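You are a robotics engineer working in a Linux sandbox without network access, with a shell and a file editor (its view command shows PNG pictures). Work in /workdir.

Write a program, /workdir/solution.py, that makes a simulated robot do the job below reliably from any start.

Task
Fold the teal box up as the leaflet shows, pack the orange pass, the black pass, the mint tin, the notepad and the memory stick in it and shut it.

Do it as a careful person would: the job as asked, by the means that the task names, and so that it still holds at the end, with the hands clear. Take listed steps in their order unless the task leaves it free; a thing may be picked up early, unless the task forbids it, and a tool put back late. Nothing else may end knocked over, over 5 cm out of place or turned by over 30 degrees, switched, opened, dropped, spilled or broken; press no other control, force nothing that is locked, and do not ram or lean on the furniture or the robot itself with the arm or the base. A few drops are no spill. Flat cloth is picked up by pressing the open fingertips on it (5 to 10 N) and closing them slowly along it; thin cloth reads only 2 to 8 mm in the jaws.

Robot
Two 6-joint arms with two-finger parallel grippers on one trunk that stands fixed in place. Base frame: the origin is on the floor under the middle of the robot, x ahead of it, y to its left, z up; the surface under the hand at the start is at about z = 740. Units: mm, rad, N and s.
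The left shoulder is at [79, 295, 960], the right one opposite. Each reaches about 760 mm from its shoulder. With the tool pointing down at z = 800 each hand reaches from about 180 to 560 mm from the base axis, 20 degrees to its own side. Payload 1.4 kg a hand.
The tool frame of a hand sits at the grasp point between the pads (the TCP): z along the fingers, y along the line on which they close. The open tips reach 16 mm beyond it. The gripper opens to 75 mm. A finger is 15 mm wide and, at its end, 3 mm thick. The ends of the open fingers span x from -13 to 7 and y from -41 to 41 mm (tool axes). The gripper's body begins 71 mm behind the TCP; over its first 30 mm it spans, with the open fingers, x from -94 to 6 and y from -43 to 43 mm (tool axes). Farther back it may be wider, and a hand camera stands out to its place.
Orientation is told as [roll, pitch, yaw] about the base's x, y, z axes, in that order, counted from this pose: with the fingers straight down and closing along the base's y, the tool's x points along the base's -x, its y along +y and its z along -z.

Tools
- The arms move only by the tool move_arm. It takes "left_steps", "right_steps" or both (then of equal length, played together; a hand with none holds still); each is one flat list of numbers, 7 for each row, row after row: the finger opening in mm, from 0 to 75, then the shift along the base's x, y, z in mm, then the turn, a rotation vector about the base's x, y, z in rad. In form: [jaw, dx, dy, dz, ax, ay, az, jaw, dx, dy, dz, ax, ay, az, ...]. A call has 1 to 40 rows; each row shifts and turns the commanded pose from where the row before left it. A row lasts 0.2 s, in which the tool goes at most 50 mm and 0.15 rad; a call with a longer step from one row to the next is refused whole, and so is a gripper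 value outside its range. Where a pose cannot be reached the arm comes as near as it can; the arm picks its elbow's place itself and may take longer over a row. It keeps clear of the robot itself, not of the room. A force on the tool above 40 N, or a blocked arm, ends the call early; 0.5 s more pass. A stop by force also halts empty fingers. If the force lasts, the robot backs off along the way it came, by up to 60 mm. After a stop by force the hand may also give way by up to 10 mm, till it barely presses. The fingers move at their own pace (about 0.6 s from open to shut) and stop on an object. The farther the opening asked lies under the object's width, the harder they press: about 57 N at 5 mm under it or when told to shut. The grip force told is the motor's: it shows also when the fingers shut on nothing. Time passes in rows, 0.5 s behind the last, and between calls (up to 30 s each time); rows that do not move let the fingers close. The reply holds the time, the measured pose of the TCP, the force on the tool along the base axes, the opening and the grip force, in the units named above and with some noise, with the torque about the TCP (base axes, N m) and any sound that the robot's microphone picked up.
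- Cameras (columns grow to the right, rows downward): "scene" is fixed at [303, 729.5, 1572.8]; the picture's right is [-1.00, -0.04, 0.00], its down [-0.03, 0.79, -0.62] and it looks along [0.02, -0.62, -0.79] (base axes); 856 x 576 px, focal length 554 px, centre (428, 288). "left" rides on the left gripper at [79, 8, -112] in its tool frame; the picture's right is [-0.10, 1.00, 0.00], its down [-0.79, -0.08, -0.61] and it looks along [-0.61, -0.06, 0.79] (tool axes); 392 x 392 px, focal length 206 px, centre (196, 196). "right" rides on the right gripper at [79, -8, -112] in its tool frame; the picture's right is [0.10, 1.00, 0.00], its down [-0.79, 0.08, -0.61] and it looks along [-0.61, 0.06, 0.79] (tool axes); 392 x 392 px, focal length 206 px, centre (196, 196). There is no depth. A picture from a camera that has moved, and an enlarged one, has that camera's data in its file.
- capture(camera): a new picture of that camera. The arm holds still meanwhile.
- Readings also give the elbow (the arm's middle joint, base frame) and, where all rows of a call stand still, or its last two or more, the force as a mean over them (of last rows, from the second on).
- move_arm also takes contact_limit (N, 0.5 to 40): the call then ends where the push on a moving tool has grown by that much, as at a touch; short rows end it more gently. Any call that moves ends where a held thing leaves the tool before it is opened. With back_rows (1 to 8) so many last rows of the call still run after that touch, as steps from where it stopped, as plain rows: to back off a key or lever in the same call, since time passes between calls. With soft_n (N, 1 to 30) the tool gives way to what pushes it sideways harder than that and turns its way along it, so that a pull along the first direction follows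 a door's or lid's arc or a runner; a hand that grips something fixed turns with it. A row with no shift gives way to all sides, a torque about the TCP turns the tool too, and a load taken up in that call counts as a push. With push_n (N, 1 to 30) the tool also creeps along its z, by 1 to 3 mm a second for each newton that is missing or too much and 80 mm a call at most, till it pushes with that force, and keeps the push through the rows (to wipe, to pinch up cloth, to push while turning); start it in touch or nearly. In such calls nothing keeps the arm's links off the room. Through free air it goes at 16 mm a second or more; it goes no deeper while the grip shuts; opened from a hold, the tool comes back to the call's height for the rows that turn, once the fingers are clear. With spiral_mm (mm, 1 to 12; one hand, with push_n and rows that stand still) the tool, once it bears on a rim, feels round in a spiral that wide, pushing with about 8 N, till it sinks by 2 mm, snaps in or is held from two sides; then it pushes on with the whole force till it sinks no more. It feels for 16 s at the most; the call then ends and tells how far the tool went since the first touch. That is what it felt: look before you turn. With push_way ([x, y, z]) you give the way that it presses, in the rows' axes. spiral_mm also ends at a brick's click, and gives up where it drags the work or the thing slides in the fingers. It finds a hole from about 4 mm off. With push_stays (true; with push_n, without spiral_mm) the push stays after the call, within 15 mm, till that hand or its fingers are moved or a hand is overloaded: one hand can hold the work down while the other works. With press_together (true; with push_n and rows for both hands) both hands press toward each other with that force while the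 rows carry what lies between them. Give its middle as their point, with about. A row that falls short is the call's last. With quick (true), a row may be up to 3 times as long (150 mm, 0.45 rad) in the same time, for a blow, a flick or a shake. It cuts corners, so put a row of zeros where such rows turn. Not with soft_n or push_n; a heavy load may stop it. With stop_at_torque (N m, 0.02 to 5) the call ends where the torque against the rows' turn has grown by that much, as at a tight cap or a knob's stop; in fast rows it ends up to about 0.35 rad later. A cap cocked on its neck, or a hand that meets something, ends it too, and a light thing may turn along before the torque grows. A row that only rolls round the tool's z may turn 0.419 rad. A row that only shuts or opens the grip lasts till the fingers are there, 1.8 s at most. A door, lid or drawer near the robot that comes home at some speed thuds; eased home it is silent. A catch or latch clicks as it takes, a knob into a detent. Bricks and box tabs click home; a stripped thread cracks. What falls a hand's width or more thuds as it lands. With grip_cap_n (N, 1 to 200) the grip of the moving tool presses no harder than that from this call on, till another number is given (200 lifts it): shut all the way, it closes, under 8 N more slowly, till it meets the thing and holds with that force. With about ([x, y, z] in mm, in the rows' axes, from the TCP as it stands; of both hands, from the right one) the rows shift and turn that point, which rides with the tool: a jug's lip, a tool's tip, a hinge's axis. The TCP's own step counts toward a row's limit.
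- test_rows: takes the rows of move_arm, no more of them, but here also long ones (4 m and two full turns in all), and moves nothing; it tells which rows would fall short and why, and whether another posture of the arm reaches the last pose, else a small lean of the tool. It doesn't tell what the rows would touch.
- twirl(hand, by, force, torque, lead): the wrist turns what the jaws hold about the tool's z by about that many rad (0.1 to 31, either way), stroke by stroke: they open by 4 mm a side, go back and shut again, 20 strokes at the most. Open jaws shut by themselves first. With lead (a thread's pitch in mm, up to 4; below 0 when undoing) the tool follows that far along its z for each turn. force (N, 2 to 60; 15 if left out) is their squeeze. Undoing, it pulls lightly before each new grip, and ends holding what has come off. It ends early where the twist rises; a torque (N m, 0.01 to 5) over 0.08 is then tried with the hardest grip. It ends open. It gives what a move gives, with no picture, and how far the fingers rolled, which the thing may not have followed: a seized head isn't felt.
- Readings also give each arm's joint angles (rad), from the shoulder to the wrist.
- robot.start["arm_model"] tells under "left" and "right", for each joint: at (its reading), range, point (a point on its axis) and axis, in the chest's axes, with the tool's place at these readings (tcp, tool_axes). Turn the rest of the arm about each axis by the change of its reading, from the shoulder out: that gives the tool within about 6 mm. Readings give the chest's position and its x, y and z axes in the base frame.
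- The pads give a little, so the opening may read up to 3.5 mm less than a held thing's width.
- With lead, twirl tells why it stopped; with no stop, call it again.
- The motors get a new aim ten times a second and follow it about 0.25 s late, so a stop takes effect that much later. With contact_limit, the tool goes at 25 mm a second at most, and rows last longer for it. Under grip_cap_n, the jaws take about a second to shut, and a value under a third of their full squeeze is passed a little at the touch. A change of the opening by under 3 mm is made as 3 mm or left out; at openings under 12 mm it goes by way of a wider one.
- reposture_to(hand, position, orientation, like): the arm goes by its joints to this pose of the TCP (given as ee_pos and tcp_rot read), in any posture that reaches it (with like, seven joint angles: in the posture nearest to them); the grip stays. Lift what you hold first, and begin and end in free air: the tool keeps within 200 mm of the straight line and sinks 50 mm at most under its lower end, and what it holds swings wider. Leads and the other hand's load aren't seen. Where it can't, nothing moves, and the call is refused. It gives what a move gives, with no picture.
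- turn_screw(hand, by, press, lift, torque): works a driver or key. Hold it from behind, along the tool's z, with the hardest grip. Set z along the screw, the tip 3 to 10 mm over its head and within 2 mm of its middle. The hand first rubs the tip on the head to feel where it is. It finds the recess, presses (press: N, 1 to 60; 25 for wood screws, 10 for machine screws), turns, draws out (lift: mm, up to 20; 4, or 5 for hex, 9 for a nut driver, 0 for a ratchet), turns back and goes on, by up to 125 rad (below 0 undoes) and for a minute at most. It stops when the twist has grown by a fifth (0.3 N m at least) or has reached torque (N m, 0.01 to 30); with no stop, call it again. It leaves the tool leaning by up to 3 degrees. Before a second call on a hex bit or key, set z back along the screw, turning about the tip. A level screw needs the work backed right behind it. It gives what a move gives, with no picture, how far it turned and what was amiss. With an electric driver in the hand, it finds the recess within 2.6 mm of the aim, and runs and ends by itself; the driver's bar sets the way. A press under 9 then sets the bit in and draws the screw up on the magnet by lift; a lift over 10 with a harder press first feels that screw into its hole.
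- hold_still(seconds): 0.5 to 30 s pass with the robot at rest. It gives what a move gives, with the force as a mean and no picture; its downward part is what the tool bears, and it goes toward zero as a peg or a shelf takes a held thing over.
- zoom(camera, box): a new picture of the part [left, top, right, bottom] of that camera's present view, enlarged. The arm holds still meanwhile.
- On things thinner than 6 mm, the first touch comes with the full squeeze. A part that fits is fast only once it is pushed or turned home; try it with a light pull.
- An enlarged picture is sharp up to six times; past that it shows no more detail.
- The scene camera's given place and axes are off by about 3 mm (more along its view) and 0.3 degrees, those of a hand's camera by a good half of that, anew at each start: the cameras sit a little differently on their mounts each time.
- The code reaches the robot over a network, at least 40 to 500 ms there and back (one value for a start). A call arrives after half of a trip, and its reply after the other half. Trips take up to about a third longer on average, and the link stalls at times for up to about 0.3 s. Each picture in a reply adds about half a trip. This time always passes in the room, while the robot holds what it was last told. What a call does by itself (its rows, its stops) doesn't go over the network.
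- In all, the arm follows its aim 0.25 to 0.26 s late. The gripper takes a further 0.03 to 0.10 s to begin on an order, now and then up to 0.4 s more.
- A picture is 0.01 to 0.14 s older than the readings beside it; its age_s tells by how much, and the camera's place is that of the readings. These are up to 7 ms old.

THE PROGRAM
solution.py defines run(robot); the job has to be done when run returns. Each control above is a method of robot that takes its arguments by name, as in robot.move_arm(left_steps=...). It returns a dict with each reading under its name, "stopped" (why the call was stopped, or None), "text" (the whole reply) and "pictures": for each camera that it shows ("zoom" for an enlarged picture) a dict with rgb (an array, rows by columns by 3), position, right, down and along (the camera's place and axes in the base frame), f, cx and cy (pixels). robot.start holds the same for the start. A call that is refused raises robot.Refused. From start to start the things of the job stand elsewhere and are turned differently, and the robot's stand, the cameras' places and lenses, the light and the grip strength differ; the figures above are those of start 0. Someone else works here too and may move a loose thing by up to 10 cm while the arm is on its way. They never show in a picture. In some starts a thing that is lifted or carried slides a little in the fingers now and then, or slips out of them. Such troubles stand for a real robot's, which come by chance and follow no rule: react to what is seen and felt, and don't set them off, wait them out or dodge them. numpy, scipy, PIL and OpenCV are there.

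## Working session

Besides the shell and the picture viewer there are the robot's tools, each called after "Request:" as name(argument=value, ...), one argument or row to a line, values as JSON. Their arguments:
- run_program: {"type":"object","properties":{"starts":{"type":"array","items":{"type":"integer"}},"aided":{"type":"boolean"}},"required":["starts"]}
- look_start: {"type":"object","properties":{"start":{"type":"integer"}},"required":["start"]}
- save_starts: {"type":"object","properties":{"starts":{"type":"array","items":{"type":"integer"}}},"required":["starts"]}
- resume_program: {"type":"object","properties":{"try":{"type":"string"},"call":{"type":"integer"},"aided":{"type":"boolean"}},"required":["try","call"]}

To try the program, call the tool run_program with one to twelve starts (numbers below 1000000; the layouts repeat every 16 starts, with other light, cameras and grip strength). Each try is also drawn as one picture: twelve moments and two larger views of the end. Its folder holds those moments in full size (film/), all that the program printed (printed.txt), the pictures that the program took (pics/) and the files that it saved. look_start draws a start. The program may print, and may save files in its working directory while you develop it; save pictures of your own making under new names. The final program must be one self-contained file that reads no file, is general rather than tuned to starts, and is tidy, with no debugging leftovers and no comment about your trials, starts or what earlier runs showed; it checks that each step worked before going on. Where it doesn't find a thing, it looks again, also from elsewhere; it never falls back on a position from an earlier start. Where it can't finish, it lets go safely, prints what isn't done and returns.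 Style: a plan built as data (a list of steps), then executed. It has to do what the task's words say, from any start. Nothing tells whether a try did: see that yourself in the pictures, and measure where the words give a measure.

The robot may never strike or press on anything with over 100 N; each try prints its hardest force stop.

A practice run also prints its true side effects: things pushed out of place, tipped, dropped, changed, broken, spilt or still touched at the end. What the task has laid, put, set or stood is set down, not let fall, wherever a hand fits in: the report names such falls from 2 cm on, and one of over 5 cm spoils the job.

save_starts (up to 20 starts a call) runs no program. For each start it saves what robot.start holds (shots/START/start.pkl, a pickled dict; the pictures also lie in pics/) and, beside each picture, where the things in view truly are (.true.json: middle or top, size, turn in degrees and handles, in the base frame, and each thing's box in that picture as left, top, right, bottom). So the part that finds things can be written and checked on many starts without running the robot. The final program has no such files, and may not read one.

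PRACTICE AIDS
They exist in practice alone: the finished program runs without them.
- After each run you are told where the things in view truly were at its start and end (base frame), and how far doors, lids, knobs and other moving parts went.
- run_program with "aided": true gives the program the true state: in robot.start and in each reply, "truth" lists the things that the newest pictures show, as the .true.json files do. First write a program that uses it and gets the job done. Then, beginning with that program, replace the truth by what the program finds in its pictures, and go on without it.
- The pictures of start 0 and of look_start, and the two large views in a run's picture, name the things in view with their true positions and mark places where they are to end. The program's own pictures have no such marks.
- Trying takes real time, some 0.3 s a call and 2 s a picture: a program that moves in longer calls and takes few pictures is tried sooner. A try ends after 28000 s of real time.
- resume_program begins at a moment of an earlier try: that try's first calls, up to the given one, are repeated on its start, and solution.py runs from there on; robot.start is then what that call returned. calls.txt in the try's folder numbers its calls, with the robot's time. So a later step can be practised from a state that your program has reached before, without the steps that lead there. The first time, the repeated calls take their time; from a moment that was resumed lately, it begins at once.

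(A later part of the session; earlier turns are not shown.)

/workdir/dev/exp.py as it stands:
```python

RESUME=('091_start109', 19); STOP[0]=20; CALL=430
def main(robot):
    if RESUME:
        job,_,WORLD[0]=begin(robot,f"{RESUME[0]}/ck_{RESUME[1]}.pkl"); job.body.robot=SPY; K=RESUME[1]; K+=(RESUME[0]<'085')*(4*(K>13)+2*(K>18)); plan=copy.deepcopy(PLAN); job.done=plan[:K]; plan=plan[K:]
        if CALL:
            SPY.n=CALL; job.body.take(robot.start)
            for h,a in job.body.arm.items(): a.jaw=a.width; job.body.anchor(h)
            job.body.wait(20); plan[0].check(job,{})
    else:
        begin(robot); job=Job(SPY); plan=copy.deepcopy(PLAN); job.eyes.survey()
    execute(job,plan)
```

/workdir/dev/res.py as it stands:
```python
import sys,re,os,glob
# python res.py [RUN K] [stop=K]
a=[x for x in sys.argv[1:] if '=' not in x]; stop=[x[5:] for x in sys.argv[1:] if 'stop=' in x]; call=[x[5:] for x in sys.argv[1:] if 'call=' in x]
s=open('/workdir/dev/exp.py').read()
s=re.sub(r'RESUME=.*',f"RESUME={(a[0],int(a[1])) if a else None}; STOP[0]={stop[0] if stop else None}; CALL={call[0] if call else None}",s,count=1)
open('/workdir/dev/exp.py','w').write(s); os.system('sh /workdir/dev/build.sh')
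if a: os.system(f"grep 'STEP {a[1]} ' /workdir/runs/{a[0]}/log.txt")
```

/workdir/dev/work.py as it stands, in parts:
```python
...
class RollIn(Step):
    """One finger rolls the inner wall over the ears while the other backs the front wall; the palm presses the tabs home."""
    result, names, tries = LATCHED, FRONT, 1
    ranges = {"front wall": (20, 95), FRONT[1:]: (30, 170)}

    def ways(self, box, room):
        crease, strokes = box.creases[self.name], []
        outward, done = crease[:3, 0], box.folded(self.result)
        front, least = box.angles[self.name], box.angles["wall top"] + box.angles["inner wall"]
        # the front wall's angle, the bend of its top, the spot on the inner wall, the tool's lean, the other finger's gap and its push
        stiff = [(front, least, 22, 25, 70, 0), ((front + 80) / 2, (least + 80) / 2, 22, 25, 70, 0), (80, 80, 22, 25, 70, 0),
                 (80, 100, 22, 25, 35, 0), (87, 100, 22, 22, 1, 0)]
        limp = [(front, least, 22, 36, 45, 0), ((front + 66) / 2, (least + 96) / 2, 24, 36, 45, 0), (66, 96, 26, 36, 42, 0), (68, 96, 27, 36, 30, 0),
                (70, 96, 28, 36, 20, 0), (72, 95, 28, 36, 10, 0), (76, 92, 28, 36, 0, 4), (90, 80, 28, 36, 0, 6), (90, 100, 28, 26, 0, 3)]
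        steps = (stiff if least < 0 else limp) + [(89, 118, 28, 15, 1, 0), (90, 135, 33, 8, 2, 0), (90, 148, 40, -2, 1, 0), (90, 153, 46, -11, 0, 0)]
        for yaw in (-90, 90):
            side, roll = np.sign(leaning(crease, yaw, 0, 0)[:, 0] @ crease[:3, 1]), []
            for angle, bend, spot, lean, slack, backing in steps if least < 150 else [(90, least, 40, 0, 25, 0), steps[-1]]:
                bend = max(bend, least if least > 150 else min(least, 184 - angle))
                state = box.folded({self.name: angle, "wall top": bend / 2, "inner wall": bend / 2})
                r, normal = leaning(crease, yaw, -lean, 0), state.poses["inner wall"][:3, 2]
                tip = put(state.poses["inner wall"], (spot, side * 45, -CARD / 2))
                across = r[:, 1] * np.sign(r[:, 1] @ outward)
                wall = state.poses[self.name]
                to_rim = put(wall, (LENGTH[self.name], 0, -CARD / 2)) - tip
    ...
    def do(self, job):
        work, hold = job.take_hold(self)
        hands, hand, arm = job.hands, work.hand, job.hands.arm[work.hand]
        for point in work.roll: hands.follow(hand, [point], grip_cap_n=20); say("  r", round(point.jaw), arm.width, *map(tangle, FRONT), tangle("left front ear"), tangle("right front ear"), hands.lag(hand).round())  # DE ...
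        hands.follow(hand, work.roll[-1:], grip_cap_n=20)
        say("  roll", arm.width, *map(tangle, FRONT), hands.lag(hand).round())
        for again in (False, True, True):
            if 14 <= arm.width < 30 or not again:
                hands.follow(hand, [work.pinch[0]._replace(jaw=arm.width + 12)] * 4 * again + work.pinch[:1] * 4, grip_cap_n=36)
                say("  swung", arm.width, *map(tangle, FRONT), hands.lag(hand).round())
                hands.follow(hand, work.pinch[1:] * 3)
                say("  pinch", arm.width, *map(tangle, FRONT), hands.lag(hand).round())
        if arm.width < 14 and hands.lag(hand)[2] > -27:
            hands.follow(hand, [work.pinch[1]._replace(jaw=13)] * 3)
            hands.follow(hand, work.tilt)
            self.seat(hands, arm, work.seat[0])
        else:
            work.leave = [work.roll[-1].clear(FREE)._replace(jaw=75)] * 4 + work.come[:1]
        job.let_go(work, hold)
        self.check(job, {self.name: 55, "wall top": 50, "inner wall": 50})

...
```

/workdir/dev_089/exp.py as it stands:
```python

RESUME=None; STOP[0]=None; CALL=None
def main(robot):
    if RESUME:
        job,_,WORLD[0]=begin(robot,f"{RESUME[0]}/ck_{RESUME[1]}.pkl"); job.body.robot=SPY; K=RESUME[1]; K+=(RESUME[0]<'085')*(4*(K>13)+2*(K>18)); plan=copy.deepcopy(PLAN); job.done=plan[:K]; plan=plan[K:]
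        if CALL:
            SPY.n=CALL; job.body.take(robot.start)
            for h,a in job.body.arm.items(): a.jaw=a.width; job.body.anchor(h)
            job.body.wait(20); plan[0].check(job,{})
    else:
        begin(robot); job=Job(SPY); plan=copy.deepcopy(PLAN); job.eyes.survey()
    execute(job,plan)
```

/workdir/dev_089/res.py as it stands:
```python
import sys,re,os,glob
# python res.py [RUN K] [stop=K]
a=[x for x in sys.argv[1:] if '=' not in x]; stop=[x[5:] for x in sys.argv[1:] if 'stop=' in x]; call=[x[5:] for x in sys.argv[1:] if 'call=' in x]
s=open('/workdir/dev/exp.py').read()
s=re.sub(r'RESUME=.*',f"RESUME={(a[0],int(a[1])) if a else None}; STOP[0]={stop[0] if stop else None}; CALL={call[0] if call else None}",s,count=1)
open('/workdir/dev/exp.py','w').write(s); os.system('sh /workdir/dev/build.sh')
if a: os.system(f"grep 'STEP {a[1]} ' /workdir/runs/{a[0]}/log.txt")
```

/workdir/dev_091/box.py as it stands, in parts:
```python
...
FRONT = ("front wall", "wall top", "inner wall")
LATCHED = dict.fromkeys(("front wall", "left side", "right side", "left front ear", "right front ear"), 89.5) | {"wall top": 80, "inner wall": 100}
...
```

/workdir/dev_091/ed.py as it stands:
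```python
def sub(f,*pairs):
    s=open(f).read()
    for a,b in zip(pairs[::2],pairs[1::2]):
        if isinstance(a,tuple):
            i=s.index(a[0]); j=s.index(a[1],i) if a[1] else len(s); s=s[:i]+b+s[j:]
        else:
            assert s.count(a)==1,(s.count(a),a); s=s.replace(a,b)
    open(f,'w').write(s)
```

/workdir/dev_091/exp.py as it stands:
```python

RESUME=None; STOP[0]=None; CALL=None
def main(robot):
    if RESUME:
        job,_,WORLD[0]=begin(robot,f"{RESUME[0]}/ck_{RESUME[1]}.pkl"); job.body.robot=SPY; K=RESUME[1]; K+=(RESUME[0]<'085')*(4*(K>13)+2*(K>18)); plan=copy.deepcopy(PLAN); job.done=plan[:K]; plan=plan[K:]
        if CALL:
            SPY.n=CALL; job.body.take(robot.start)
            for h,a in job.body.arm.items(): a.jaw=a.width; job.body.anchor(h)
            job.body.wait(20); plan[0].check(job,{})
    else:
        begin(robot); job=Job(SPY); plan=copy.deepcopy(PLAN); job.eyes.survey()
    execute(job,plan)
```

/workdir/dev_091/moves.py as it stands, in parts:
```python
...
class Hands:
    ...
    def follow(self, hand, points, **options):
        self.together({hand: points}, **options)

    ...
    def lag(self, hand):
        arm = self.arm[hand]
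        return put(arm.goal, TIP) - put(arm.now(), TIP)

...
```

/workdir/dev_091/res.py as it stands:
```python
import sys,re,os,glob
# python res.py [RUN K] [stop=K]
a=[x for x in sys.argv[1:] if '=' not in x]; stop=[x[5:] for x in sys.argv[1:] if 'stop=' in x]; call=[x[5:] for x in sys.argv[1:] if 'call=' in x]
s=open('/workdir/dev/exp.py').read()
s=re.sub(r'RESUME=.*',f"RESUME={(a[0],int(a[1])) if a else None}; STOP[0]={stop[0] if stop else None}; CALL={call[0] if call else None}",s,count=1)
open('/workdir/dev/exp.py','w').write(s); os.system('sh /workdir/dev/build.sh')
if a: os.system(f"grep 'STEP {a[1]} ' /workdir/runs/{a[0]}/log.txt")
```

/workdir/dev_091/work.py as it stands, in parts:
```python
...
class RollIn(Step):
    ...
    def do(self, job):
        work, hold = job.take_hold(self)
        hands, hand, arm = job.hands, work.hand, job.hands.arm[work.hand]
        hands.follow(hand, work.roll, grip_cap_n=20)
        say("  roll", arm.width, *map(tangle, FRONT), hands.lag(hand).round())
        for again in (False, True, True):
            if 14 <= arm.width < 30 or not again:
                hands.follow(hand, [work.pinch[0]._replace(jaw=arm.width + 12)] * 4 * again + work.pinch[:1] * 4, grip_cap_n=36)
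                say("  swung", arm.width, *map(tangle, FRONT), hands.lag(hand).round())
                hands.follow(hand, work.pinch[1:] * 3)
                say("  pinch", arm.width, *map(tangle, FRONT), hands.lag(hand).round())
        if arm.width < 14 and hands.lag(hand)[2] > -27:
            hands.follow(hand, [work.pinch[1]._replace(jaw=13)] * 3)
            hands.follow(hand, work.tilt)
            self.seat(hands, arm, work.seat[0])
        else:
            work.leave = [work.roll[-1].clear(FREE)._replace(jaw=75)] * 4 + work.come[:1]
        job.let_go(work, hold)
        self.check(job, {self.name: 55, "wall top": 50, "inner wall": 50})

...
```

Request:
resume_program(
  try="091_start109",
  call=430,
  aided=true,
)

```text
start 109: the program ran to its end; ended at 1041 s after 52 calls; force stops 0; side effects: none; picture: runs/099_start109/film.png
truly, at the start (base frame, mm): teal box middle [382.0, -137.0, 741.0], turned 31.0 degrees; orange pass middle [371.0, -456.0, 748.0], turned -34.0 degrees; teal box inside top [381.0, -136.0, 743.0], turned 31.0 degrees; black pass middle [572.0, -341.0, 748.0], turned 129.0 degrees; mint tin middle [492.0, 338.0, 749.0], turned -11.0 degrees; notepad middle [458.0, 226.0, 749.0], turned -91.0 degrees; memory stick middle [537.0, 448.0, 749.0], turned -5.0 degrees; teal box left side middle [268.0, -205.0, 741.0], turned to 0.0 degrees (shut 90.0, open 0.0); teal box left front ear middle [328.0, -306.0, 741.0], turned to -0.0 degrees (shut 90.0, open 0.0); teal box front wall middle [443.0, -239.0, 741.0], turned to -0.0 degrees (shut 90.0, open 0.0); teal box wall top middle [458.0, -264.0, 741.0], turned to -0.0 degrees (shut 90.0, open 0.0); teal box left back ear middle [208.0, -104.0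, 741.0], turned to 0.0 degrees (shut 90.0, open 0.0); teal box back wall middle [322.0, -35.0, 741.0], turned to -0.0 degrees (shut 90.0, open 0.0); teal box inner wall middle [473.0, -289.0, 741.0], turned to -0.0 degrees (shut 90.0, open 0.0); teal box right side middle [497.0, -69.0, 741.0], turned to 0.0 degrees (shut 90.0, open 0.0); teal box right front ear middle [557.0, -170.0, 741.0], turned to -0.0 degrees (shut 90.0, open 0.0)
truly, at the end (base frame, mm): teal box middle [359.0, -69.0, 742.0], turned 4.0 degrees; orange pass middle [371.0, -456.0, 748.0], turned -34.0 degrees; teal box inside top [359.0, -67.0, 743.0], turned 4.0 degrees; black pass middle [481.0, -514.0, 748.0], turned 108.0 degrees; mint tin middle [492.0, 338.0, 749.0], turned -11.0 degrees; notepad middle [408.0, 504.0, 749.0], turned -47.0 degrees; memory stick middle [537.0, 448.0, 749.0], turned -5.0 degrees; teal box wall top middle [365.0, -157.0, 795.0], turned to 90.2 degrees (shut 90.0, open 0.0); teal box right back ear middle [431.0, 19.0, 768.0], turned to 101.2 degrees (shut 90.0, open 0.0); teal box inner wall middle [365.0, -153.0, 768.0], turned to 89.0 degrees (shut 90.0, open 0.0); teal box front wall middle [366.0, -160.0, 768.0], turned to 89.5 degrees (shut 90.0, open 0.0); teal box back wall middle [350.0, 49.0, 741.0], turned to -0.0 degrees (shut 90.0, open 0.0); teal box left back ear middle [276.0, 13.0, 768.0], turned to 90.9 degrees (shut 90.0, open 0.0); teal box right side middle [466.0, -61.0, 768.0], turned to 89.3 degrees (shut 90.0, open 0.0); teal box left side middle [253.0, -76.0, 768.0], turned to 90.0 degrees (shut 90.0, open 0.0); teal box lid middle [342.0, 162.0, 741.0], turned to 0.0 degrees (shut 90.0, open 0.0)
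truly, parts that move: teal box left side turns from 90 (shut) to 0 (open) degrees: 0 at the start, 0 to 90 on the way, 90 at the end; teal box left front ear turns from 90 (shut) to 0 (open) degrees: -0 at the start, -0 to 92.3 on the way, 89.6 at the end; teal box front wall turns from 90 (shut) to 0 (open) degrees: -0 at the start, -0 to 90.6 on the way, 89.5 at the end; teal box wall top turns from 90 (shut) to 0 (open) degrees: -0 at the start, -0 to 98.1 on the way, 90.2 at the end; teal box left back ear turns from 90 (shut) to 0 (open) degrees: 0 at the start, 0 to 90.9 on the way, 90.9 at the end; teal box back wall turns from 90 (shut) to 0 (open) degrees: -0 at the start, -0 to -0 on the way, -0 at the end; teal box inner wall turns from 90 (shut) to 0 (open) degrees: -0 at the start, -0 to 110 on the way, 89 at the end; teal box right side turns from 90 (shut) to 0 (open) degrees: 0 at the start, 0 to 90.4 on the way, 89.3 at the end
```

```bash
cd /workdir; cat $(ls -d runs/* | tail -1)/log.txt | cut -c1-170
```

```text
[436]  see lrs 301/430 347,-60,6 e0,0,0 l1,1,0 r0,-2,1 F37~1(36) T71~1(70)
[436] STEP 19 RollIn front wall t 959 cpu 1
[436]  settle [0.4] r(90,) l(25, 55, 45, 34, 315) [335. -60.   0.]
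[436]  slide 1.0 l(0, 200, 0, 0, 0) r(0, 10, 0, 0, 0)
[448]  see lrs 313/391 345,-60,5 e0,0,0 l1,0,-1 r1,0,1
[448]  settle [0.53] r(90,) l(25, 55, 45, 34, 315) 
[453]  see lrs 350/451 345,-59,4 e0,0,0 l0,1,0 r0,-2,1
[456]   r 72 72.0 36.7 53.2 16.3 86.0 None [1. 0. 0.]
[457]   r 75 74.9 57.9 55.9 16.3 87.4 None [ 1. -1.  0.]
[458]   r 75 74.9 74.7 66.7 17.2 88.6 100.0 [1. 1. 0.]
[459]   r 65 66.3 76.1 69.7 19.0 88.7 100.0 [2. 1. 1.]
[460]   r 56 57.2 75.2 72.2 20.2 88.6 None [2. 2. 2.]
[461]   r 46 48.1 73.6 73.2 20.9 88.5 None [3. 1. 1.]
[462]   r 37 39.5 78.7 68.8 20.7 88.9 None [ 3. -2.  1.]
[463]   r 41 41.1 90.5 57.9 17.5 90.5 None [ 3. -0. -1.]
[464]   r 38 38.2 90.5 71.8 19.9 90.0 None [ 3.  1. -3.]
[465]   r 35 34.3 90.5 86.6 24.1 90.0 None [ 2.  2. -2.]
[466]   r 34 34.3 90.4 96.0 28.6 90.0 None [ 1. -0. -3.]
[467]   r 32 31.7 90.5 98.1 38.5 90.0 None [ 2.  0. -8.]
[468]   r 37 36.9 90.5 98.1 46.1 90.0 None [ 1. -0. -6.]
[469]   roll 36.9 90.5 98.1 46.1 [ 1. -0. -6.]
[470]   swung 21.3 90.6 82.8 80.7 [  0.  -5. -12.]
[471]   pinch 9.4 89.9 69.3 109.4 [  1.   0. -14.]
[475]   seat 6.5 9.1 22.8 89.7 80.4 100.0 heard: click, click
[477]   seat 10 10.1 1.6 89.5 90.7 89.0 heard: click, click
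[482]  see lrs 209/258 346,-60,4 e1,0,0 l0,0,1 r0,-1,1
[482] STEP 20 Fold right lid wing t 1039 cpu 3
[482] END cpu 3 clock None
```

```bash
cd /workdir/dev; python - <<'E'
s=open('work.py').read()
import re
s=re.sub(r'        for point in work.roll: hands.follow.*\n','',s).replace('hands.follow(hand, work.roll[-1:], grip_cap_n=20)','hands.follow(hand, work.roll, grip_cap_n=20)')
open('work.py','w').write(s)
E
python res.py 091_start103 19 stop=20
```

```text
[399] STEP 19 RollIn front wall t 789 cpu 33
```

Request:
resume_program(
  try="091_start103",
  call=399,
  aided=true,
)

```text
start 103: the program ran to its end; ended at 834 s after 24 calls; force stops 0; side effects: none; picture: runs/100_start103/film.png
truly, at the start (base frame, mm): teal box middle [475.0, -81.0, 741.0], turned -1.0 degrees; orange pass middle [337.0, -441.0, 748.0], turned 43.0 degrees; black pass middle [495.0, -419.0, 748.0], turned 125.0 degrees; mint tin middle [306.0, 386.0, 749.0], turned -19.0 degrees; notepad middle [485.0, 536.0, 749.0], turned 55.0 degrees; memory stick middle [650.0, 455.0, 749.0], turned 15.0 degrees; green lanyard head middle [350.0, -739.0, 795.0], turned -90.0 degrees; teal box inner wall middle [472.0, -259.0, 741.0], turned to -0.0 degrees (shut 90.0, open 0.0); teal box wall top middle [472.0, -229.0, 741.0], turned to -0.0 degrees (shut 90.0, open 0.0); teal box left front ear middle [340.0, -196.0, 741.0], turned to -0.0 degrees (shut 90.0, open 0.0); pass sleeve middle [250.0, -811.0, 784.0], turned -90.0 degrees; long lanyard rest middle [341.0, -815.0, 765.0], turned -90.0 degrees; teal box front wall middle [473.0, -200.0, 741.0], turned to -0.0 degrees (shut 90.0, open 0.0); teal box lid flap middle [482.0, 258.0, 741.0], turned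 to 0.0 degrees (shut 90.0, open 0.0); pass sleeve middle [250.0, -883.0, 784.0], turned -90.0 degrees; teal box left lid wing middle [357.0, 156.0, 741.0], turned to 0.0 degrees (shut 90.0, open 0.0)
truly, at the end (base frame, mm): teal box middle [348.0, -88.0, 742.0], turned 8.0 degrees; orange pass middle [337.0, -441.0, 748.0], turned 43.0 degrees; teal box inside top [348.0, -86.0, 743.0], turned 8.0 degrees; black pass middle [495.0, -419.0, 748.0], turned 125.0 degrees; mint tin middle [306.0, 386.0, 749.0], turned -19.0 degrees; notepad middle [485.0, 536.0, 749.0], turned 55.0 degrees; memory stick middle [403.0, 593.0, 749.0], turned 44.0 degrees; teal box wall top middle [361.0, -176.0, 794.0], turned to 90.9 degrees (shut 90.0, open 0.0); teal box right back ear middle [413.0, 5.0, 768.0], turned to 101.6 degrees (shut 90.0, open 0.0); teal box inner wall middle [360.0, -172.0, 768.0], turned to 88.4 degrees (shut 90.0, open 0.0); teal box front wall middle [361.0, -179.0, 768.0], turned to 89.5 degrees (shut 90.0, open 0.0); teal box back wall middle [331.0, 29.0, 741.0], turned to -0.0 degrees (shut 90.0, open 0.0); teal box left back ear middle [260.0, -13.0, 768.0], turned to 93.1 degrees (shut 90.0, open 0.0); teal box right side middle [453.0, -73.0, 768.0], turned to 90.9 degrees (shut 90.0, open 0.0); teal box left side middle [243.0, -103.0, 768.0], turned to 90.5 degrees (shut 90.0, open 0.0); teal box lid middle [315.0, 141.0, 741.0], turned to -0.0 degrees (shut 90.0, open 0.0)
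truly, parts that move: teal box inner wall turns from 90 (shut) to 0 (open) degrees: -0 at the start, -2 to 104.4 on the way, 88.4 at the end; teal box wall top turns from 90 (shut) to 0 (open) degrees: -0 at the start, -0 to 113 on the way, 90.9 at the end; teal box left front ear turns from 90 (shut) to 0 (open) degrees: -0 at the start, -74.6 to 143.2 on the way, 89.6 at the end; teal box front wall turns from 90 (shut) to 0 (open) degrees: -0 at the start, -0.1 to 90.5 on the way, 89.5 at the end; teal box lid flap turns from 90 (shut) to 0 (open) degrees: 0 at the start, 0 to 0 on the way, 0 at the end; teal box left lid wing turns from 90 (shut) to 0 (open) degrees: 0 at the start, 0 to 0.1 on the way, 0.1 at the end; teal box back wall turns from 90 (shut) to 0 (open) degrees: -0 at the start, -0 to 1.4 on the way, -0 at the end; teal box lid turns from 90 (shut) to 0 (open) degrees: 0 at the start, 0 to 0 on the way, -0 at the end
```

```bash
cd /workdir; cat $(ls -d runs/* | tail -1)/log.txt | cut -c1-170; cd dev; python res.py 091_start116 19 stop=20
```

```text
[399] STEP 19 RollIn front wall t 789 cpu 1
[399]  settle [0.85] r(90,) l(25, 55, 45, 34, 315) 
[404]  see lrs 321/477 339,-79,9 e1,1,0 l0,1,0 r-1,-1,2
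[407]   roll 36.4 90.5 98.6 49.6 [ 0.  1. -4.]
[408]   swung 25.6 90.5 96.2 61.7 [  1.  -6. -10.]
[409]   pinch 19.2 88.9 95.5 64.9 [  0.  -3. -14.]
[410]   swung 20.4 90.5 72.1 98.2 [ 1. -3. -3.]
[411]   pinch 8.8 89.8 75.9 104.4 [-0.  1. -4.]
[415] LEFT 4 26
[418]   seat 10 9.6 1.5 89.5 91.0 89.3 heard: click, click
[423]  see lrs 184/296 341,-80,9 e1,1,0 l1,1,1 r-1,0,0
[423] STEP 20 Fold right lid wing t 834 cpu 2
[423] END cpu 1 clock None
[512] STEP 19 RollIn front wall t 941 cpu 38
```

```bash
cd /workdir/dev; python - <<'E'
s=open('work.py').read()
a=s.index("        stiff = [(front, least, 22, 25, 70, 0)"); b=s.index("        for yaw in (-90, 90):\n            side, roll")
new='''        steps = [(front, least, 22, 36, 45, 0), ((front + 66) / 2, (least + 96) / 2, 24, 36, 45, 0), (66, 96, 26, 36, 42, 0),
                 (68, 96, 27, 36, 30, 0), (70, 96, 28, 36, 20, 0), (72, 95, 28, 36, 10, 0), (76, 92, 28, 36, 0, 4), (90, 80, 28, 36, 0, 6),
                 (90, 100, 28, 26, 0, 3), (89, 118, 28, 15, 1, 0), (90, 135, 33, 8, 2, 0), (90, 148, 40, -2, 1, 0), (90, 153, 46, -11, 0, 0)]
'''
s=s[:a]+new+s[b:]
open('work.py','w').write(s)
from ed import sub
sub('work.py',"result, names, tries = LATCHED, FRONT, 1","result, names, tries = LATCHED, FRONT, 9",
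"        for again in (False, True, True):\n","        for again in (False, True, True) if np.hypot(*hands.lag(hand)[:2]) < 11 else ():\n")
E
python res.py; ./py dry.py 0,10 2>&1 | tail -8 | cut -c1-200
```

```text
0 Rs98 Rs77 [395,-120,10:100] Ls96 Ls89 [435,-120,0:100] Lf80 Lb75 [335,-90,10:100] Rf80 Rb65 [375,-120,10:100] T100 [375,-120,0:100] Lf80 Lb75 [355,-90,0:100] Rf80 Rb65 F71 F48 Rw100 [395,-90,0:100] 
10 bla-100 bring547,-261 Rs100 Rs96 [355,180,160:100] Ls100 Ls85 ora>100 [335,180,170:100] Lf80 Lb65 [435,180,180:100] Rf80 Rb77 [375,150,170:100] T95 [355,150,170:100] Lf80 Lb65 [395,150,170:100] Rf8
```

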